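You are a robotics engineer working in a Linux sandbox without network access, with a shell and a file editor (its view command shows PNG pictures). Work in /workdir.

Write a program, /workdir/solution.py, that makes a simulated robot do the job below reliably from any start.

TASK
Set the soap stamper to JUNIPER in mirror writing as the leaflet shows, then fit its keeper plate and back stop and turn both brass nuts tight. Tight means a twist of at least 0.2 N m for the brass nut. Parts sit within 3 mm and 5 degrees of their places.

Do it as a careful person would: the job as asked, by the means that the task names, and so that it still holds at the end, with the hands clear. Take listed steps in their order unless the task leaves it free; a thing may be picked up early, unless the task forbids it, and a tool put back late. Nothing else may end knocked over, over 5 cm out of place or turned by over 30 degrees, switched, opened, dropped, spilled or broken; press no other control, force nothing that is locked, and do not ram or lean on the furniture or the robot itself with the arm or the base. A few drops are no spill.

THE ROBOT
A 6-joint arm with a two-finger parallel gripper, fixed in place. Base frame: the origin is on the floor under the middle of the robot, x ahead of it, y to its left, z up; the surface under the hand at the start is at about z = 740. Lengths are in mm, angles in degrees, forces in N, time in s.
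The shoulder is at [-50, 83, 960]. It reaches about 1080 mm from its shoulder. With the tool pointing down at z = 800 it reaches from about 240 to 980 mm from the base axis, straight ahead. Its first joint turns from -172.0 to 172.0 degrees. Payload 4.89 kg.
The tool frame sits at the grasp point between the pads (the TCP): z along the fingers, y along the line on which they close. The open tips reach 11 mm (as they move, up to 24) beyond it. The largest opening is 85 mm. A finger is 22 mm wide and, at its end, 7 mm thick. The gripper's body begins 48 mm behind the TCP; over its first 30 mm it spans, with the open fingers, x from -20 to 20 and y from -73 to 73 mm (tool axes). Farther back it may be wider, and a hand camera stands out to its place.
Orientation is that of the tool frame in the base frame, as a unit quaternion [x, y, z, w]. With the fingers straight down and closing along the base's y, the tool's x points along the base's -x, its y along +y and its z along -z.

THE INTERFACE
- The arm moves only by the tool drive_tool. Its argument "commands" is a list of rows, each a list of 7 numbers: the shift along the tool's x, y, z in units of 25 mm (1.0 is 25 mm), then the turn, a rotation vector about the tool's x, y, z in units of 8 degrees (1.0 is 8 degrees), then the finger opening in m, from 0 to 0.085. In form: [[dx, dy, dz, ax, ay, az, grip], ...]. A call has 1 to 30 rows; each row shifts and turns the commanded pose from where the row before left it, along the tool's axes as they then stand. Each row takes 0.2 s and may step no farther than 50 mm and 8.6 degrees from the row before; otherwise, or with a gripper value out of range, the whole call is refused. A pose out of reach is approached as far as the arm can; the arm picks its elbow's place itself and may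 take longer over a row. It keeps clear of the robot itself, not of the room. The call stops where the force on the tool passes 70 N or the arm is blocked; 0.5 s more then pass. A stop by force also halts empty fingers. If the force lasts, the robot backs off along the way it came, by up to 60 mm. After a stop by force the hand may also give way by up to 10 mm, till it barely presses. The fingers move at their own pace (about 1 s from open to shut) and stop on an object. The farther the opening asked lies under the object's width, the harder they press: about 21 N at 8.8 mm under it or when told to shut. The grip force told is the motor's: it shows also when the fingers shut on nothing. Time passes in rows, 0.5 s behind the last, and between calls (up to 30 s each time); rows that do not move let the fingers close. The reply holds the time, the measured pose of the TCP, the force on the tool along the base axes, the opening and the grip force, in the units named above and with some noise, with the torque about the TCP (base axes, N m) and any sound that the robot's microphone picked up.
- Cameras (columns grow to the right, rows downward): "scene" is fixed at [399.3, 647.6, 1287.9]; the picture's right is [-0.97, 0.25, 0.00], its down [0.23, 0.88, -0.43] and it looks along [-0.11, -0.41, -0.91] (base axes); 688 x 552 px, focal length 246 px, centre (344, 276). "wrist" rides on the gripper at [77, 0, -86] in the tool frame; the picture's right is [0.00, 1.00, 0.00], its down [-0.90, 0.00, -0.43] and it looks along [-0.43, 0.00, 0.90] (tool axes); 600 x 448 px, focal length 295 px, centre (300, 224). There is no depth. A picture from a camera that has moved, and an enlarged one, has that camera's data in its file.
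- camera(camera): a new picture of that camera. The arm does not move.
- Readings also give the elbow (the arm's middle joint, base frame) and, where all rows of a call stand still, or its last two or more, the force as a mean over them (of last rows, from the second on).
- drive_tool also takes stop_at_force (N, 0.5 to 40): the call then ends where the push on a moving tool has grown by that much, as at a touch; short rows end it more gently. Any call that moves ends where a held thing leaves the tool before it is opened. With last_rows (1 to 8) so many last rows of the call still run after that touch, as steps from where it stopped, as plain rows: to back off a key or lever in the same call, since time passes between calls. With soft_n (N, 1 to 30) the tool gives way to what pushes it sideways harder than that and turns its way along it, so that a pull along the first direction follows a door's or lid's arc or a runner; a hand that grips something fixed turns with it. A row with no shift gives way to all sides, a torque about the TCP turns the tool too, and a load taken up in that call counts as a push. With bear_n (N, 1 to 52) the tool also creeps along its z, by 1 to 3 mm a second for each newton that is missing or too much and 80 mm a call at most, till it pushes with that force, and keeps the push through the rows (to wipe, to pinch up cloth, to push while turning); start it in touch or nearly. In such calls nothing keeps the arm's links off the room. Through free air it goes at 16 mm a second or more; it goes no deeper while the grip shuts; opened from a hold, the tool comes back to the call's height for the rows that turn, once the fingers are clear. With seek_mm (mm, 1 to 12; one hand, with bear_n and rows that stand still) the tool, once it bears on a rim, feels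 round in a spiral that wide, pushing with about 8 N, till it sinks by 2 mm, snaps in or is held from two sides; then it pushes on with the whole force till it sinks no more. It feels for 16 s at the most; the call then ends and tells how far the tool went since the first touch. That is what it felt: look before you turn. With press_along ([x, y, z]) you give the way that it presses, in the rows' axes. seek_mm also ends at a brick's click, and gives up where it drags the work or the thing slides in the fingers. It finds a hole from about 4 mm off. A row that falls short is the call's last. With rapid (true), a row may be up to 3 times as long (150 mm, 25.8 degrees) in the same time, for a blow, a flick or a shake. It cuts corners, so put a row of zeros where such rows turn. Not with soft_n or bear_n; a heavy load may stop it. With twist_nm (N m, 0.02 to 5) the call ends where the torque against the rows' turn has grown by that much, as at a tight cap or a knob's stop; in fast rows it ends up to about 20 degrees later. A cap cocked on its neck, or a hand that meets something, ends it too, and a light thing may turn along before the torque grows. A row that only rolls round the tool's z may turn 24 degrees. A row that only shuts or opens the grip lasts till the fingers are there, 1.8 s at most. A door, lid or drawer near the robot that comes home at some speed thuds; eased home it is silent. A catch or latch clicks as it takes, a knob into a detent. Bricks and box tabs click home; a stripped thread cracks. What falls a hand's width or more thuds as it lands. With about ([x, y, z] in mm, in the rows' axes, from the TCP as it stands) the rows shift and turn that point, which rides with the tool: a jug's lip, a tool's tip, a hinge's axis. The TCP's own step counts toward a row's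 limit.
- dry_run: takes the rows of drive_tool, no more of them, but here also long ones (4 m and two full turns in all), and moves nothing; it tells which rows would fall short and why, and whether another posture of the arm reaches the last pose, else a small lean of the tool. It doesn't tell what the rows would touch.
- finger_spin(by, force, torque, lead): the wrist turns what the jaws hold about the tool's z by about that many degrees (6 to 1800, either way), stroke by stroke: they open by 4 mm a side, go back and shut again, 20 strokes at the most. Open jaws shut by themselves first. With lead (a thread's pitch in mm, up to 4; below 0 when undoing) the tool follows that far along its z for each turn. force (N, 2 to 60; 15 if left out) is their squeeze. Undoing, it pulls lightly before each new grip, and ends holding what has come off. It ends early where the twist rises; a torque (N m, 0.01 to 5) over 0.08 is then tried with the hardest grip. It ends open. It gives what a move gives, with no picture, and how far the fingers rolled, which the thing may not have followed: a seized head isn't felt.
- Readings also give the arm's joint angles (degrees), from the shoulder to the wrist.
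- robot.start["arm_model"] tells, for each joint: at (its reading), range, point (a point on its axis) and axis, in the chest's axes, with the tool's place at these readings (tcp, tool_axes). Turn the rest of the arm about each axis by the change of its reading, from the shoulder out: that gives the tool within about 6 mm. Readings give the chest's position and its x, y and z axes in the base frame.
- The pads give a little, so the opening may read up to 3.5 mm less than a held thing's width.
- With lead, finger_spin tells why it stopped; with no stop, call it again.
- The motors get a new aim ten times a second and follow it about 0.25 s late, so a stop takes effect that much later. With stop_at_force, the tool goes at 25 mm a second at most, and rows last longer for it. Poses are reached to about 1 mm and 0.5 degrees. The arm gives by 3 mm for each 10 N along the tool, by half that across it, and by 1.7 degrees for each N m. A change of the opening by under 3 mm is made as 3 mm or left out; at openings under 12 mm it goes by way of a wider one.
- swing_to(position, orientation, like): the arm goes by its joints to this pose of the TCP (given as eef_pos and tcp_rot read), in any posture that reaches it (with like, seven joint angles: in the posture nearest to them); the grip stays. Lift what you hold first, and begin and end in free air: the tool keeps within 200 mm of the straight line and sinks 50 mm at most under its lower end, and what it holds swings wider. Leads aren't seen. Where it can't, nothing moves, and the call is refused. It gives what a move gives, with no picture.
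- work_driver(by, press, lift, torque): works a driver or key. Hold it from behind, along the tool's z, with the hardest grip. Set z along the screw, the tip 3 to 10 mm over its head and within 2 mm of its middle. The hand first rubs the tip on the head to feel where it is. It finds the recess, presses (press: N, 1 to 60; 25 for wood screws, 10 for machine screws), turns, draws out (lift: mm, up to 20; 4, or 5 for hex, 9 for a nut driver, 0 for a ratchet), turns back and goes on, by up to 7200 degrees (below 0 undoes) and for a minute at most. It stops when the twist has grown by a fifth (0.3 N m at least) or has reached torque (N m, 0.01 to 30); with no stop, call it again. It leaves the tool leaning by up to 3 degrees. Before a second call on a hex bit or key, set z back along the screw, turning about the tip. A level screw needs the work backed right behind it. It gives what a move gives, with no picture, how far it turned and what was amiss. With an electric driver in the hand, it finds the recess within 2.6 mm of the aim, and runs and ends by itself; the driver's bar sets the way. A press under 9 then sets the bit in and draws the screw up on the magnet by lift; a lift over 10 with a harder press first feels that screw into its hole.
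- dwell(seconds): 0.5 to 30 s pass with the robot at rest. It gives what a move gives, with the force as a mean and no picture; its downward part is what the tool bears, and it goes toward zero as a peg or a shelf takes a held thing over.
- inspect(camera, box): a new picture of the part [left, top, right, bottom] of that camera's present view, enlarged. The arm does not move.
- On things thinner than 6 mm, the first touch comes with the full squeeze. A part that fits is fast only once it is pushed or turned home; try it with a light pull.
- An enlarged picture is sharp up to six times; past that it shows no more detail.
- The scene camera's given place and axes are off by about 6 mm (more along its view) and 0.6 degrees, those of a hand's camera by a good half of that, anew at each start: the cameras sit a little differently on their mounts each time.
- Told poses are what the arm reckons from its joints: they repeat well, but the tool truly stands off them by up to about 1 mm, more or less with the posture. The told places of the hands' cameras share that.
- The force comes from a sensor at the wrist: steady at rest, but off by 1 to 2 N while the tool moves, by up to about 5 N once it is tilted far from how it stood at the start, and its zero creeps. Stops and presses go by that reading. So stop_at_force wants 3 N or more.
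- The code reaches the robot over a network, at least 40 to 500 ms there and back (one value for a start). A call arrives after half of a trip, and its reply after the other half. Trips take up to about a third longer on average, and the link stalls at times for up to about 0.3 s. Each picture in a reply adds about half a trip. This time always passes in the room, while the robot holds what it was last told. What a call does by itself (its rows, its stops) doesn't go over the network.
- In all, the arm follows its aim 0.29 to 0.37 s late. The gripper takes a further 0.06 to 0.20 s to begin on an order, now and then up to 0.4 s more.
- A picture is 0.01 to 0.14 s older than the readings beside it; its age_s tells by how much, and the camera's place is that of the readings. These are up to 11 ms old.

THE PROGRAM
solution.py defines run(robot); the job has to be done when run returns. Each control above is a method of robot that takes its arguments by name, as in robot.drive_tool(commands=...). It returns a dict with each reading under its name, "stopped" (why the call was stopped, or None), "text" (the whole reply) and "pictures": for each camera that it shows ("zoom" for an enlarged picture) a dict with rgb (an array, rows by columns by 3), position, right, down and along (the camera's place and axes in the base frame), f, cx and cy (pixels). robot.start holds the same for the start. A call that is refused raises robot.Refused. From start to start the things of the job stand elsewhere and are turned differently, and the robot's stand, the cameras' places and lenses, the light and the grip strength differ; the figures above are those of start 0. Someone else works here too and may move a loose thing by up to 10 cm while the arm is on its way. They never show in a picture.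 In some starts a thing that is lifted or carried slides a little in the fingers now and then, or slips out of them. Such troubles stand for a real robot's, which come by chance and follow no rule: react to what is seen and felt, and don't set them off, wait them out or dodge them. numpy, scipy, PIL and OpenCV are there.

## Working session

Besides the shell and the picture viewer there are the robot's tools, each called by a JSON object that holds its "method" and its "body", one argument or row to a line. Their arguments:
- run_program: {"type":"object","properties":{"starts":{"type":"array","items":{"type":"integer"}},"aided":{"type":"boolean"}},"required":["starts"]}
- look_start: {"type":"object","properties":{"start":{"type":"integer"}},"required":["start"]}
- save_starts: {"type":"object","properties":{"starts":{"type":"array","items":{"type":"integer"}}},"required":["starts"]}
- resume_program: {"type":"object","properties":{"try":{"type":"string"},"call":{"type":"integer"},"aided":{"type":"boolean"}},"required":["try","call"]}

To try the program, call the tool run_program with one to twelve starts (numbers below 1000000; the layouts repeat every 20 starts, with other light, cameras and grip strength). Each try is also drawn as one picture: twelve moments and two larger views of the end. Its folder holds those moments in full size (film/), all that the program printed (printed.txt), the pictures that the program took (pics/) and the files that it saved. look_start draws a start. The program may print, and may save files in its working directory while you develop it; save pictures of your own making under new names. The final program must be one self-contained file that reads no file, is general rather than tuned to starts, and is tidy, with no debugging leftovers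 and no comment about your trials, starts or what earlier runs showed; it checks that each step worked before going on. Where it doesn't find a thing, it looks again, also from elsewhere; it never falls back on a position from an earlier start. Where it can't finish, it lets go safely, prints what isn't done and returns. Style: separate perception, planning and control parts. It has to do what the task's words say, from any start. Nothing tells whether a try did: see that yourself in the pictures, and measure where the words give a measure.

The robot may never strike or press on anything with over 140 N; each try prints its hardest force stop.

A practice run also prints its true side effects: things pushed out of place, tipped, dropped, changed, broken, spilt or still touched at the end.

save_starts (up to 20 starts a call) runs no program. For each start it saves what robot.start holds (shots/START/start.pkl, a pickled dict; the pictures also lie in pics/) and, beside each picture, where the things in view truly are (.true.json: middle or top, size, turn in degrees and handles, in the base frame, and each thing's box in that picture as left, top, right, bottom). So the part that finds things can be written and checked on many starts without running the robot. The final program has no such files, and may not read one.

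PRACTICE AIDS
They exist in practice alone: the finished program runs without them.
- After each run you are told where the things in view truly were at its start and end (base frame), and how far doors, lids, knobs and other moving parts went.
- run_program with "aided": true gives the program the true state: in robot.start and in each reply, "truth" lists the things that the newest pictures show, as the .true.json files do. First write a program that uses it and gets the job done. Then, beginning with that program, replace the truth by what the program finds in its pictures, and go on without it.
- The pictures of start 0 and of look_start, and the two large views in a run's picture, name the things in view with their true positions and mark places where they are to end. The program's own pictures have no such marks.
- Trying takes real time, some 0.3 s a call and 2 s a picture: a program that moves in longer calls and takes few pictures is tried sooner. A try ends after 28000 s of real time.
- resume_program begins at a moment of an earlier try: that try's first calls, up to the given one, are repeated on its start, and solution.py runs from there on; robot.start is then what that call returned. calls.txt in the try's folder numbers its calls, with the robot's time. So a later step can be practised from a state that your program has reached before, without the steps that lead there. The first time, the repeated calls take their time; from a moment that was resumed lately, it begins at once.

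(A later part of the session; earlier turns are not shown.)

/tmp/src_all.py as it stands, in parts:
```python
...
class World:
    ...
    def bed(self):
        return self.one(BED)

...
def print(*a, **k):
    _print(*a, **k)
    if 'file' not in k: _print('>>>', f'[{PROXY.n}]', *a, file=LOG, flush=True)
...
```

{"method": "run_program", "body": {
  "starts": [200,201,202,203,204,205,206,207,208,209],
  "aided": false
}}

```text
start 200: the program ran to its end; ended at 1251 s after 524 calls; force stops 0; side effects: none; picture: runs/026_start200/film.png
truly, at the start (base frame, mm): stamp bed middle [616.0, 337.0, 762.0], turned -46.0 degrees; letter j block middle [546.0, 698.0, 752.0], turned -108.0 degrees; letter u block middle [645.0, 695.0, 763.0], turned 47.0 degrees; letter n block middle [685.0, 498.0, 763.0], turned -90.0 degrees; letter i block middle [626.0, 547.0, 763.0], turned -170.0 degrees; letter p block middle [564.0, 731.0, 754.0], turned 64.0 degrees; letter e block middle [585.0, 592.0, 763.0], turned 77.0 degrees; letter r block middle [548.0, 630.0, 752.0], turned -88.0 degrees; keeper plate middle [611.0, 44.0, 764.0], turned -90.0 degrees; back stop middle [691.0, 44.0, 776.0], turned -90.0 degrees; brass nut middle [691.0, 141.0, 758.0], turned 90.0 degrees; brass nut middle [678.0, -41.0, 758.0], turned -119.0 degrees; fittings board middle [651.0, 44.0, 750.0], turned -90.0 degrees; face cloth middle [611.0, -257.0, 760.0], its own corners [[630.0, -184.0, 745.0], [555.0, -246.0, 743.0], [589.0, -401.0, 743.0], [707.0, -196.0, 745.0]], 35% lying open
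truly, at the end (base frame, mm): stamp bed middle [616.0, 337.0, 762.0], turned -46.0 degrees; letter j block middle [646.0, 307.0, 768.0], turned -46.0 degrees; letter u block middle [636.0, 317.0, 768.0], turned -46.0 degrees; letter n block middle [626.0, 327.0, 768.0], turned 134.0 degrees; letter i block middle [617.0, 337.0, 768.0], turned -46.0 degrees; letter p block middle [607.0, 347.0, 768.0], turned -46.0 degrees; letter e block middle [597.0, 357.0, 768.0], turned -46.0 degrees; letter r block middle [587.0, 368.0, 768.0], turned -44.0 degrees; keeper plate middle [616.0, 337.0, 771.0], turned -46.0 degrees; back stop middle [643.0, 363.0, 769.0], turned -46.0 degrees; brass nut middle [672.0, 280.0, 783.0], turned 59.0 degrees; brass nut middle [560.0, 395.0, 783.0], turned -124.0 degrees; letter a block middle [615.0, 498.0, 763.0], turned -90.0 degrees; letter l block middle [615.0, 636.0, 763.0], turned -90.0 degrees; type board middle [650.0, 590.0, 744.0], turned -90.0 degrees; letter t block middle [685.0, 590.0, 763.0], turned -90.0 degrees
Mishap: the fingers missed the block J
Mishap: the block R slipped from the fingers
Mishap: the keeper plate slipped from the fingers
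Mishap: the keeper plate slipped from the fingers
The stamper is set and its nuts are tight.

start 201: the program ran to its end; ended at 985 s after 416 calls; force stops 0; side effects: none; picture: runs/026_start201/film.png
truly, at the start (base frame, mm): stamp bed middle [554.0, 161.0, 762.0], turned -122.0 degrees; letter j block middle [539.0, 385.0, 763.0], turned 152.0 degrees; letter u block middle [562.0, 555.0, 763.0], turned 98.0 degrees; letter n block middle [635.0, 348.0, 763.0], turned -90.0 degrees; letter i block middle [592.0, 422.0, 763.0], turned 131.0 degrees; letter p block middle [511.0, 546.0, 754.0], turned -129.0 degrees; letter e block middle [619.0, 494.0, 763.0], turned -24.0 degrees; letter r block middle [508.0, 326.0, 747.0], turned -70.0 degrees; keeper plate middle [560.0, -100.0, 764.0], turned -90.0 degrees; back stop middle [640.0, -100.0, 776.0], turned -90.0 degrees; brass nut middle [618.0, -175.0, 758.0], turned -146.0 degrees; brass nut middle [595.0, -233.0, 749.0], turned -73.0 degrees; fittings board middle [600.0, -100.0, 750.0], turned -90.0 degrees; face cloth middle [561.0, -407.0, 760.0], its own corners [[581.0, -333.0, 745.0], [505.0, -396.0, 743.0], [539.0, -550.0, 743.0], [657.0, -346.0, 745.0]], 35% lying open
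truly, at the end (base frame, mm): stamp bed middle [554.0, 161.0, 762.0], turned -122.0 degrees; letter j block middle [531.0, 125.0, 768.0], turned -122.0 degrees; letter u block middle [538.0, 137.0, 768.0], turned -122.0 degrees; letter n block middle [546.0, 149.0, 768.0], turned 58.0 degrees; letter i block middle [553.0, 161.0, 768.0], turned -122.0 degrees; letter p block middle [560.0, 173.0, 768.0], turned -122.0 degrees; letter e block middle [568.0, 185.0, 768.0], turned -122.0 degrees; letter r block middle [576.0, 198.0, 768.0], turned -122.0 degrees; keeper plate middle [554.0, 161.0, 771.0], turned -122.0 degrees; back stop middle [585.0, 142.0, 769.0], turned 58.0 degrees; brass nut middle [596.0, 229.0, 783.0], turned -140.0 degrees; brass nut middle [511.0, 94.0, 783.0], turned -73.0 degrees; letter a block middle [565.0, 348.0, 763.0], turned -90.0 degrees; type board middle [600.0, 440.0, 744.0], turned -90.0 degrees; letter l block middle [565.0, 486.0, 763.0], turned -90.0 degrees; letter t block middle [635.0, 440.0, 763.0], turned -90.0 degrees
Mishap: the row leaves no room for the last block
The stamper is set and its nuts are tight.

start 202: the program ran to its end; ended at 1065 s after 458 calls; force stops 0; side effects: none; picture: runs/026_start202/film.png
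truly, at the start (base frame, mm): stamp bed middle [766.0, 173.0, 762.0], turned -78.0 degrees; letter j block middle [769.0, 506.0, 763.0], turned -141.0 degrees; letter u block middle [778.0, 584.0, 747.0], turned -60.0 degrees; letter n block middle [654.0, 423.0, 747.0], turned 43.0 degrees; letter i block middle [746.0, 454.0, 763.0], turned 70.0 degrees; letter e block middle [652.0, 518.0, 747.0], turned -102.0 degrees; letter r block middle [753.0, 347.0, 763.0], turned -93.0 degrees; keeper plate middle [708.0, -85.0, 764.0], turned -95.0 degrees; back stop middle [787.0, -93.0, 776.0], turned -95.0 degrees; brass nut middle [796.0, 4.0, 758.0], turned 85.0 degrees; brass nut middle [778.0, -189.0, 758.0], turned 85.0 degrees; letter a block middle [715.0, 348.0, 763.0], turned -90.0 degrees; fittings board middle [747.0, -89.0, 750.0], turned -95.0 degrees; type board middle [750.0, 440.0, 744.0], turned -90.0 degrees; letter t block middle [785.0, 440.0, 763.0], turned -90.0 degrees; letter l block middle [715.0, 486.0, 763.0], turned -90.0 degrees
truly, at the end (base frame, mm): stamp bed middle [766.0, 173.0, 762.0], turned -78.0 degrees; letter j block middle [774.0, 131.0, 768.0], turned -78.0 degrees; letter u block middle [772.0, 145.0, 768.0], turned -78.0 degrees; letter n block middle [769.0, 158.0, 768.0], turned 102.0 degrees; letter i block middle [766.0, 172.0, 768.0], turned 102.0 degrees; letter p block middle [763.0, 186.0, 768.0], turned -78.0 degrees; letter e block middle [760.0, 199.0, 768.0], turned -78.0 degrees; letter r block middle [757.0, 213.0, 768.0], turned -78.0 degrees; keeper plate middle [766.0, 172.0, 771.0], turned 101.0 degrees; back stop middle [802.0, 181.0, 769.0], turned 102.0 degrees; brass nut middle [782.0, 94.0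, 783.0], turned 34.0 degrees; brass nut middle [749.0, 251.0, 783.0], turned 75.0 degrees; letter a block middle [715.0, 348.0, 763.0], turned -90.0 degrees
Mishap: the block E is not where it was
The stamper is set and its nuts are tight.

start 203: the program ran to its end; ended at 979 s after 373 calls; force stops 0; side effects: none; picture: runs/026_start203/film.png
truly, at the start (base frame, mm): stamp bed middle [614.0, 139.0, 762.0], turned 18.0 degrees; letter j block middle [632.0, 529.0, 754.0], turned 104.0 degrees; letter u block middle [589.0, 475.0, 763.0], turned -162.0 degrees; letter n block middle [664.0, 347.0, 763.0], turned 26.0 degrees; letter i block middle [671.0, 423.0, 763.0], turned 161.0 degrees; letter p block middle [585.0, 388.0, 763.0], turned -82.0 degrees; letter e block middle [676.0, 472.0, 763.0], turned 153.0 degrees; letter r block middle [566.0, 332.0, 754.0], turned -76.0 degrees; keeper plate middle [590.0, -131.0, 764.0], turned -95.0 degrees; back stop middle [670.0, -138.0, 776.0], turned -95.0 degrees; brass nut middle [635.0, -231.0, 758.0], turned -85.0 degrees; brass nut middle [650.0, -292.0, 749.0], turned -18.0 degrees; letter a block middle [615.0, 298.0, 763.0], turned -90.0 degrees; soap stamper leaflet middle [876.0, 98.0, 873.0], turned -90.0 degrees; fittings board middle [630.0, -134.0, 750.0], turned -95.0 degrees; letter t block middle [685.0, 390.0, 763.0], turned -90.0 degrees
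truly, at the end (base frame, mm): stamp bed middle [614.0, 139.0, 762.0], turned 18.0 degrees; letter j block middle [654.0, 152.0, 768.0], turned 18.0 degrees; letter u block middle [641.0, 148.0, 768.0], turned 18.0 degrees; letter n block middle [628.0, 144.0, 768.0], turned -162.0 degrees; letter i block middle [614.0, 139.0, 768.0], turned 18.0 degrees; letter p block middle [601.0, 135.0, 768.0], turned 18.0 degrees; letter e block middle [588.0, 131.0, 768.0], turned 18.0 degrees; letter r block middle [574.0, 126.0, 768.0], turned 18.0 degrees; keeper plate middle [614.0, 139.0, 771.0], turned -162.0 degrees; back stop middle [602.0, 174.0, 769.0], turned -162.0 degrees; brass nut middle [690.0, 163.0, 783.0], turned -96.0 degrees; brass nut middle [538.0, 114.0, 783.0], turned -13.0 degrees; letter a block middle [615.0, 298.0, 763.0], turned -90.0 degrees; fittings board middle [630.0, -134.0, 750.0], turned -95.0 degrees; type board middle [650.0, 390.0, 744.0], turned -90.0 degrees
The stamper is set and its nuts are tight.

start 204: the program ran to its end; ended at 1022 s after 468 calls; force stops 0; side effects: none; picture: runs/026_start204/film.png
truly, at the start (base frame, mm): stamp bed middle [649.0, 209.0, 762.0], turned 180.0 degrees; letter j block middle [560.0, 477.0, 747.0], turned 21.0 degrees; letter u block middle [616.0, 619.0, 763.0], turned 139.0 degrees; letter n block middle [566.0, 513.0, 754.0], turned -166.0 degrees; letter i block middle [615.0, 540.0, 763.0], turned -90.0 degrees; letter p block middle [682.0, 683.0, 747.0], turned 170.0 degrees; letter e block middle [658.0, 629.0, 763.0], turned 99.0 degrees; letter r block middle [615.0, 494.0, 763.0], turned -90.0 degrees; keeper plate middle [615.0, 16.0, 764.0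], turned -93.0 degrees; back stop middle [695.0, 12.0, 776.0], turned -93.0 degrees; brass nut middle [671.0, 107.0, 758.0], turned 64.0 degrees; brass nut middle [694.0, -125.0, 753.0], turned -180.0 degrees; face cloth middle [611.0, -307.0, 760.0], its own corners [[631.0, -233.0, 745.0], [555.0, -296.0, 743.0], [589.0, -450.0, 743.0], [707.0, -246.0, 745.0]], 35% lying open; fittings board middle [655.0, 14.0, 750.0], turned -93.0 degrees
truly, at the end (base frame, mm): stamp bed middle [649.0, 209.0, 762.0], turned 179.0 degrees; letter j block middle [606.0, 209.0, 768.0], turned 180.0 degrees; letter u block middle [620.0, 209.0, 768.0], turned 180.0 degrees; letter n block middle [634.0, 209.0, 768.0], turned 180.0 degrees; letter i block middle [648.0, 209.0, 768.0], turned 0.0 degrees; letter p block middle [662.0, 209.0, 768.0], turned 180.0 degrees; letter e block middle [676.0, 209.0, 768.0], turned 180.0 degrees; letter r block middle [690.0, 208.0, 768.0], turned 179.0 degrees; keeper plate middle [649.0, 209.0, 771.0], turned 180.0 degrees; back stop middle [648.0, 172.0, 769.0], turned 180.0 degrees; brass nut middle [569.0, 210.0, 783.0], turned 94.0 degrees; brass nut middle [729.0, 208.0, 783.0], turned 41.0 degrees; letter a block middle [615.0, 448.0, 763.0], turned -90.0 degrees; fittings board middle [655.0, 14.0, 750.0], turned -93.0 degrees
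The stamper is set and its nuts are tight.

start 205: the program ran to its end; ended at 1117 s after 464 calls; force stops 0; side effects: none; picture: runs/026_start205/film.png
truly, at the start (base frame, mm): stamp bed middle [573.0, 153.0, 762.0], turned -143.0 degrees; letter j block middle [659.0, 373.0, 763.0], turned -99.0 degrees; letter u block middle [660.0, 546.0, 763.0], turned -59.0 degrees; letter n block middle [671.0, 339.0, 763.0], turned -88.0 degrees; letter i block middle [646.0, 429.0, 763.0], turned 21.0 degrees; letter p block middle [564.0, 491.0, 747.0], turned 172.0 degrees; letter e block middle [768.0, 514.0, 754.0], turned 76.0 degrees; letter r block middle [560.0, 366.0, 747.0], turned 153.0 degrees; keeper plate middle [600.0, -105.0, 764.0], turned -101.0 degrees; back stop middle [679.0, -120.0, 776.0], turned -101.0 degrees; brass nut middle [697.0, -25.0, 758.0], turned 79.0 degrees; brass nut middle [637.0, -209.0, 758.0], turned -155.0 degrees; fittings board middle [639.0, -113.0, 750.0], turned -101.0 degrees; face cloth middle [611.0, -407.0, 760.0], its own corners [[631.0, -333.0, 745.0], [555.0, -396.0, 743.0], [589.0, -550.0, 743.0], [707.0, -346.0, 745.0]], 35% lying open
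truly, at the end (base frame, mm): stamp bed middle [573.0, 153.0, 762.0], turned -143.0 degrees; letter j block middle [538.0, 127.0, 768.0], turned -143.0 degrees; letter u block middle [550.0, 135.0, 768.0], turned -143.0 degrees; letter n block middle [561.0, 144.0, 768.0], turned 37.0 degrees; letter i block middle [572.0, 153.0, 768.0], turned 37.0 degrees; letter p block middle [583.0, 161.0, 768.0], turned -143.0 degrees; letter e block middle [595.0, 170.0, 768.0], turned -143.0 degrees; letter r block middle [606.0, 179.0, 768.0], turned -143.0 degrees; keeper plate middle [573.0, 153.0, 771.0], turned -143.0 degrees; back stop middle [595.0, 123.0, 769.0], turned -143.0 degrees; brass nut middle [509.0, 104.0, 783.0], turned 61.0 degrees; brass nut middle [636.0, 201.0, 783.0], turned 144.0 degrees; letter a block middle [615.0, 348.0, 763.0], turned -90.0 degrees; type board middle [650.0, 440.0, 744.0], turned -90.0 degrees; letter l block middle [615.0, 486.0, 763.0], turned -90.0 degrees; letter t block middle [685.0, 440.0, 763.0], turned -90.0 degrees
Mishap: the block P slipped from the fingers
Mishap: the block P slipped from the fingers
The stamper is set and its nuts are tight.

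start 206: the program ran to its end; ended at 1020 s after 402 calls; force stops 0; side effects: none; picture: runs/026_start206/film.png
truly, at the start (base frame, mm): stamp bed middle [562.0, 153.0, 762.0], turned 163.0 degrees; letter j block middle [682.0, 426.0, 763.0], turned 55.0 degrees; letter u block middle [613.0, 527.0, 754.0], turned -79.0 degrees; letter n block middle [564.0, 464.0, 747.0], turned 0.0 degrees; letter i block middle [561.0, 372.0, 754.0], turned 105.0 degrees; letter p block middle [660.0, 502.0, 763.0], turned 150.0 degrees; letter e block middle [674.0, 314.0, 763.0], turned -176.0 degrees; letter r block middle [609.0, 348.0, 763.0], turned 74.0 degrees; keeper plate middle [610.0, -150.0, 764.0], turned -90.0 degrees; back stop middle [562.0, -193.0, 765.0], turned -89.0 degrees; brass nut middle [690.0, -53.0, 758.0], turned 90.0 degrees; brass nut middle [690.0, -247.0, 758.0], turned 90.0 degrees; fittings board middle [650.0, -150.0, 750.0], turned -90.0 degrees
truly, at the end (base frame, mm): stamp bed middle [561.0, 152.0, 762.0], turned 163.0 degrees; letter j block middle [521.0, 165.0, 768.0], turned 163.0 degrees; letter u block middle [534.0, 161.0, 768.0], turned 163.0 degrees; letter n block middle [547.0, 157.0, 768.0], turned 163.0 degrees; letter i block middle [561.0, 153.0, 768.0], turned 163.0 degrees; letter p block middle [574.0, 148.0, 768.0], turned 163.0 degrees; letter e block middle [588.0, 144.0, 768.0], turned 163.0 degrees; letter r block middle [602.0, 140.0, 768.0], turned 163.0 degrees; keeper plate middle [561.0, 153.0, 771.0], turned -17.0 degrees; back stop middle [551.0, 117.0, 769.0], turned -18.0 degrees; brass nut middle [485.0, 176.0, 783.0], turned 89.0 degrees; brass nut middle [638.0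, 128.0, 783.0], turned 85.0 degrees; letter a block middle [619.0, 292.0, 763.0], turned -92.0 degrees; type board middle [657.0, 383.0, 744.0], turned -92.0 degrees; letter l block middle [624.0, 430.0, 763.0], turned -92.0 degrees; letter t block middle [692.0, 381.0, 763.0], turned -92.0 degrees
Mishap: the block P is not where it was
Mishap: the fingers missed the block E
The stamper is set and its nuts are tight.

start 207: the program ran to its end; ended at 997 s after 407 calls; force stops 0; side effects: none; picture: runs/026_start207/film.png
truly, at the start (base frame, mm): stamp bed middle [703.0, 213.0, 762.0], turned 108.0 degrees; letter j block middle [705.0, 525.0, 763.0], turned -117.0 degrees; letter u block middle [614.0, 520.0, 754.0], turned -69.0 degrees; letter n block middle [749.0, 532.0, 763.0], turned -28.0 degrees; letter i block middle [716.0, 415.0, 763.0], turned 34.0 degrees; letter p block middle [682.0, 431.0, 763.0], turned -5.0 degrees; letter e block middle [637.0, 454.0, 763.0], turned -53.0 degrees; letter r block middle [686.0, 633.0, 754.0], turned -160.0 degrees; keeper plate middle [660.0, -50.0, 764.0], turned -90.0 degrees; back stop middle [709.0, -42.0, 774.0], turned -90.0 degrees; brass nut middle [740.0, 47.0, 758.0], turned 90.0 degrees; brass nut middle [641.0, -189.0, 749.0], turned -94.0 degrees; fittings board middle [700.0, -50.0, 750.0], turned -90.0 degrees; soap stamper leaflet middle [930.0, 201.0, 873.0], turned -81.0 degrees; letter a block middle [665.0, 398.0, 763.0], turned -90.0 degrees
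truly, at the end (base frame, mm): stamp bed middle [703.0, 213.0, 762.0], turned 108.0 degrees; letter j block middle [689.0, 253.0, 768.0], turned 108.0 degrees; letter u block middle [694.0, 240.0, 768.0], turned 108.0 degrees; letter n block middle [698.0, 227.0, 768.0], turned -72.0 degrees; letter i block middle [703.0, 213.0, 768.0], turned -72.0 degrees; letter p block middle [707.0, 200.0, 768.0], turned 108.0 degrees; letter e block middle [711.0, 187.0, 768.0], turned 108.0 degrees; letter r block middle [716.0, 173.0, 768.0], turned 108.0 degrees; keeper plate middle [703.0, 213.0, 771.0], turned -72.0 degrees; back stop middle [667.0, 201.0, 769.0], turned -72.0 degrees; brass nut middle [678.0, 289.0, 783.0], turned 97.0 degrees; brass nut middle [728.0, 137.0, 783.0], turned -153.0 degrees; fittings board middle [700.0, -50.0, 750.0], turned -90.0 degrees; letter a block middle [665.0, 398.0, 763.0], turned -90.0 degrees
Mishap: the block E slipped from the fingers
Mishap: the keeper plate slipped from the fingers
The stamper is set and its nuts are tight.

start 208: the program ran to its end; ended at 1152 s after 568 calls; force stops 0; side effects: none; picture: runs/026_start208/film.png
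truly, at the start (base frame, mm): stamp bed middle [685.0, 311.0, 762.0], turned -169.0 degrees; letter j block middle [700.0, 680.0, 754.0], turned -65.0 degrees; letter u block middle [697.0, 562.0, 763.0], turned 6.0 degrees; letter n block middle [743.0, 476.0, 763.0], turned 65.0 degrees; letter i block middle [639.0, 681.0, 754.0], turned -110.0 degrees; letter p block middle [598.0, 615.0, 747.0], turned 18.0 degrees; letter e block middle [619.0, 501.0, 754.0], turned 175.0 degrees; letter r block middle [595.0, 441.0, 747.0], turned -122.0 degrees; keeper plate middle [650.0, 18.0, 764.0], turned -100.0 degrees; back stop middle [695.0, -13.0, 774.0], turned -89.0 degrees; brass nut middle [722.0, 105.0, 758.0], turned 114.0 degrees; brass nut middle [697.0, -139.0, 753.0], turned 173.0 degrees; fittings board middle [689.0, 11.0, 750.0], turned -100.0 degrees
truly, at the end (base frame, mm): stamp bed middle [685.0, 311.0, 762.0], turned -169.0 degrees; letter j block middle [643.0, 303.0, 768.0], turned -169.0 degrees; letter u block middle [657.0, 305.0, 768.0], turned -169.0 degrees; letter n block middle [671.0, 308.0, 768.0], turned 11.0 degrees; letter i block middle [684.0, 311.0, 768.0], turned -169.0 degrees; letter p block middle [698.0, 314.0, 768.0], turned -169.0 degrees; letter e block middle [712.0, 316.0, 768.0], turned -169.0 degrees; letter r block middle [727.0, 320.0, 768.0], turned -169.0 degrees; keeper plate middle [685.0, 311.0, 771.0], turned 11.0 degrees; back stop middle [692.0, 275.0, 769.0], turned 11.0 degrees; brass nut middle [606.0, 296.0, 783.0], turned 133.0 degrees; brass nut middle [764.0, 326.0, 783.0], turned 118.0 degrees; letter a block middle [665.0, 448.0, 763.0], turned -90.0 degrees; letter l block middle [665.0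, 586.0, 763.0], turned -90.0 degrees; type board middle [700.0, 540.0, 744.0], turned -90.0 degrees
Mishap: the block J slipped from the fingers
Mishap: the keeper plate slipped from the fingers
Mishap: the nut slipped from the fingers
Mishap: the nut is not where it was
Mishap: the back stop slipped from the fingers
The stamper is set and its nuts are tight.

start 209: the program ran to its end; ended at 999 s after 476 calls; force stops 0; side effects: none; picture: runs/026_start209/film.png
truly, at the start (base frame, mm): stamp bed middle [542.0, 259.0, 762.0], turned 21.0 degrees; letter j block middle [511.0, 613.0, 754.0], turned 66.0 degrees; letter u block middle [587.0, 648.0, 752.0], turned -166.0 degrees; letter n block middle [512.0, 456.0, 747.0], turned -176.0 degrees; letter i block middle [511.0, 550.0, 754.0], turned 10.0 degrees; letter p block middle [608.0, 570.0, 763.0], turned 24.0 degrees; letter e block middle [645.0, 605.0, 763.0], turned -14.0 degrees; letter r block middle [503.0, 490.0, 752.0], turned -95.0 degrees; keeper plate middle [560.0, -50.0, 764.0], turned -90.0 degrees; back stop middle [604.0, -3.0, 774.0], turned -93.0 degrees; brass nut middle [640.0, 47.0, 758.0], turned 90.0 degrees; brass nut middle [603.0, -180.0, 750.0], turned 55.0 degrees; fittings board middle [600.0, -50.0, 750.0], turned -90.0 degrees; soap stamper leaflet middle [819.0, 273.0, 873.0], turned -89.0 degrees
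truly, at the end (base frame, mm): stamp bed middle [542.0, 259.0, 762.0], turned 21.0 degrees; letter j block middle [582.0, 275.0, 768.0], turned 21.0 degrees; letter u block middle [569.0, 270.0, 768.0], turned 21.0 degrees; letter n block middle [556.0, 264.0, 768.0], turned 21.0 degrees; letter i block middle [543.0, 259.0, 768.0], turned 21.0 degrees; letter p block middle [530.0, 254.0, 768.0], turned 21.0 degrees; letter e block middle [517.0, 249.0, 768.0], turned 21.0 degrees; letter r block middle [503.0, 244.0, 768.0], turned 21.0 degrees; keeper plate middle [542.0, 259.0, 771.0], turned 21.0 degrees; back stop middle [528.0, 294.0, 769.0], turned -159.0 degrees; brass nut middle [616.0, 288.0, 783.0], turned 103.0 degrees; brass nut middle [467.0, 230.0, 783.0], turned 77.0 degrees; letter a block middle [565.0, 398.0, 763.0], turned -90.0 degrees; type board middle [600.0, 490.0, 744.0], turned -90.0 degrees; letter t block middle [635.0, 490.0, 763.0], turned -90.0 degrees; letter l block middle [565.0, 536.0, 763.0], turned -90.0 degrees
The stamper is set and its nuts are tight.
```

```bash
cd /workdir; cp solution.py dev/final_026.py; ls runs/026_start200 runs/026_start200/film; head -c 1500 runs/026_start200/calls.txt; echo; grep -n "finger_spin" runs/026_start200/calls.txt | cut -c1-260
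```

```text
runs/026_start200:
calls.txt
film
film.png
pics
printed.txt
solution.py

runs/026_start200/film:
00_0s.png
01_48s.png
02_71s.png
03_126s.png
04_180s.png
05_261s.png
06_330s.png
07_465s.png
08_646s.png
09_905s.png
10_1061s.png
11_1251s.png
1 2.0 s drive_tool
2 2.3 s camera
3 5.5 s drive_tool
4 5.7 s camera
5 8.9 s drive_tool
6 9.2 s camera
7 11.4 s drive_tool
8 11.6 s camera
9 14.9 s drive_tool
10 15.1 s camera
11 18.5 s drive_tool
12 18.7 s camera
13 30.3 s drive_tool
14 30.5 s inspect
15 36.4 s drive_tool
16 36.6 s inspect
17 40.5 s drive_tool
18 40.7 s inspect
19 47.7 s drive_tool
20 49.9 s drive_tool
21 50.1 s inspect
22 52.9 s drive_tool
23 53.1 s inspect
24 57.9 s drive_tool
25 58.1 s camera
26 58.5 s inspect
27 59.6 s inspect
28 60.9 s inspect
29 62.2 s inspect
30 63.6 s inspect
31 64.8 s inspect
32 66.3 s inspect
33 67.7 s inspect
34 71.4 s drive_tool
35 71.7 s inspect
36 75.5 s drive_tool
37 75.7 s inspect
38 83.6 s drive_tool
39 83.8 s inspect
40 87.7 s drive_tool
41 87.9 s inspect
42 95.4 s drive_tool
43 95.6 s inspect
44 99.5 s drive_tool
45 99.7 s inspect
46 104.8 s drive_tool
47 105.0 s camera
48 105.4 s inspect
49 106.0 s inspect
50 106.9 s inspect
51 110.9 s drive_tool
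52 111.1 s camera
53 111.5 s inspect
54 112.1 s inspect
55 112.8 s inspect
56 113.4 s inspect
57 114.0 s inspect
58 114.7 s inspect
59 115.4 s inspect
60 116.1 s inspect
61 116.7 s inspect
62 117.3 s inspect
63 118.1 s inspect
64 118.8 s inspect
65 122.1 s drive_tool
66 122.3 s inspect
67 125.9 s drive_tool
68 126.2 s inspect
69 131.6 s drive_tool
70 131.8 s inspect
71 135.5 s drive_tool
72 135.7 s inspect
73 141.3 s drive_tool
74 141.5 s camera
75 141.9 s inspect
76 142.5 s inspect
77 143.2 s inspect
78 143.9 s inspect
79 144.6 s
445:445 851.9 s finger_spin
446:446 904.9 s finger_spin
469:469 1007.9 s finger_spin
470:470 1061.0 s finger_spin
504:504 1147.8 s finger_spin
505:505 1157.7 s finger_spin
506:506 1171.4 s finger_spin
518:518 1229.8 s finger_spin
519:519 1244.1 s finger_spin
```

View /workdir/runs/026_start208/film.png

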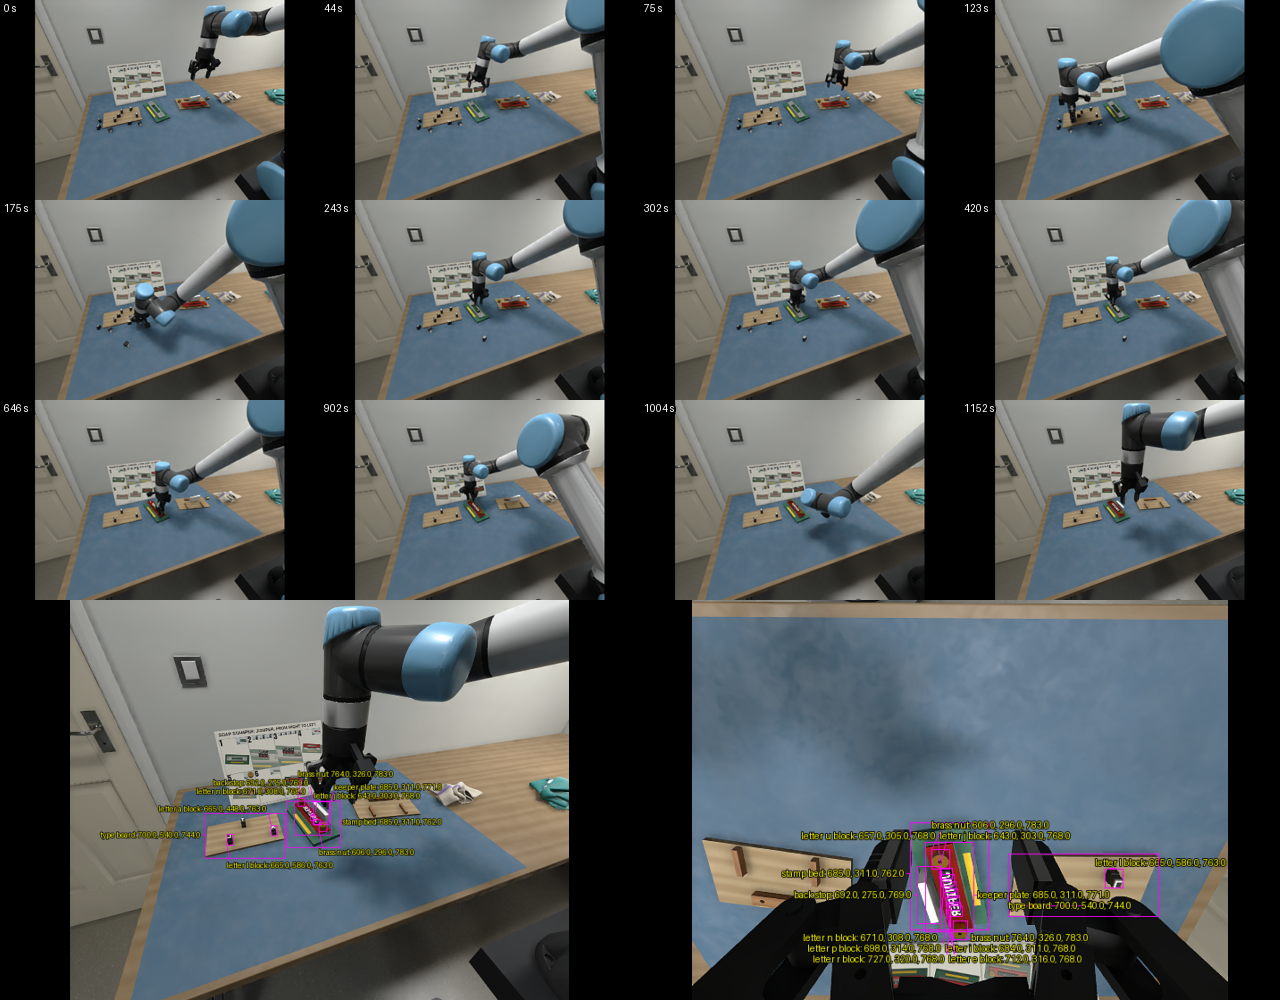

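```bash
cd /workdir && cat > dev/check.py <<'E'
"""check.py < lines 'start: bed x y yaw; J x y z yaw; ... 7 blocks; plate; stop; nut; nut'"""
import sys,numpy as np
places=[(43.1-14*k-0.05*k,0,768,180 if l in 'NI' else 360) for k,l in enumerate('JUNIPER')]+[(0,0,771,180),(0,37,769,180)]
for line in sys.stdin:
    name,rest=line.split(':'); bed,*parts=[list(map(float,p.split())) for p in rest.split(';')]
    a=np.radians(bed[2]); R=np.array([[np.cos(a),np.sin(a)],[-np.sin(a),np.cos(a)]]); d=[];t=[]
    for p,(x,y,z,m) in zip(parts,places):
        d.append(np.linalg.norm([*(R@np.subtract(p[:2],bed[:2])-(x,y)),p[2]-z])); t.append(abs((p[3]-bed[2]+m/2)%m-m/2))
    for p in parts[9:]:
        d.append(np.linalg.norm([*(np.abs(R@np.subtract(p[:2],bed[:2]))-(80,0)),p[2]-783]))
    print(name,len(parts),'parts, worst %.1f mm %.0f deg'%(max(d),max(t)))
E
python3 dev/check.py <<'E'
200: 616 337 -46;646 307 768 -46;636 317 768 -46;626 327 768 134;617 337 768 -46;607 347 768 -46;597 357 768 -46;587 368 768 -44;616 337 771 -46;643 363 769 -46;672 280 783;560 395 783
201: 554 161 -122;531 125 768 -122;538 137 768 -122;546 149 768 58;553 161 768 -122;560 173 768 -122;568 185 768 -122;576 198 768 -122;554 161 771 -122;585 142 769 58;596 229 783;511 94 783
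202: 766 173 -78;774 131 768 -78;772 145 768 -78;769 158 768 102;766 172 768 102;763 186 768 -78;760 199 768 -78;757 213 768 -78;766 172 771 101;802 181 769 102;782 94 783;749 251 783
203: 614 139 18;654 152 768 18;641 148 768 18;628 144 768 -162;614 139 768 18;601 135 768 18;588 131 768 18;574 126 768 18;614 139 771 -162;602 174 769 -162;690 163 783;538 114 783
204: 649 209 179;606 209 768 180;620 209 768 180;634 209 768 180;648 209 768 0;662 209 768 180;676 209 768 180;690 208 768 179;649 209 771 180;648 172 769 180;569 210 783;729 208 783
205: 573 153 -143;538 127 768 -143;550 135 768 -143;561 144 768 37;572 153 768 37;583 161 768 -143;595 170 768 -143;606 179 768 -143;573 153 771 -143;595 123 769 -143;509 104 783;636 201 783
206: 561 152 163;521 165 768 163;534 161 768 163;547 157 768 163;561 153 768 163;574 148 768 163;588 144 768 163;602 140 768 163;561 153 771 -17;551 117 769 -18;485 176 783;638 128 783
207: 703 213 108;689 253 768 108;694 240 768 108;698 227 768 -72;703 213 768 -72;707 200 768 108;711 187 768 108;716 173 768 108;703 213 771 -72;667 201 769 -72;678 289 783;728 137 783
208: 685 311 -169;643 303 768 -169;657 305 768 -169;671 308 768 11;684 311 768 -169;698 314 768 -169;712 316 768 -169;727 320 768 -169;685 311 771 11;692 275 769 11;606 296 783;764 326 783
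209: 542 259 21;582 275 768 21;569 270 768 21;556 264 768 21;543 259 768 21;530 254 768 21;517 249 768 21;503 244 768 21;542 259 771 21;528 294 769 -159;616 288 783;467 230 783
E
```

```text
200 11 parts, worst 1.4 mm 2 deg
201 11 parts, worst 2.1 mm 0 deg
202 11 parts, worst 1.0 mm 1 deg
203 11 parts, worst 1.0 mm 0 deg
204 11 parts, worst 0.8 mm 1 deg
205 11 parts, worst 1.2 mm 0 deg
206 11 parts, worst 1.6 mm 1 deg
207 11 parts, worst 1.2 mm 0 deg
208 11 parts, worst 1.9 mm 0 deg
209 11 parts, worst 0.9 mm 0 deg
```

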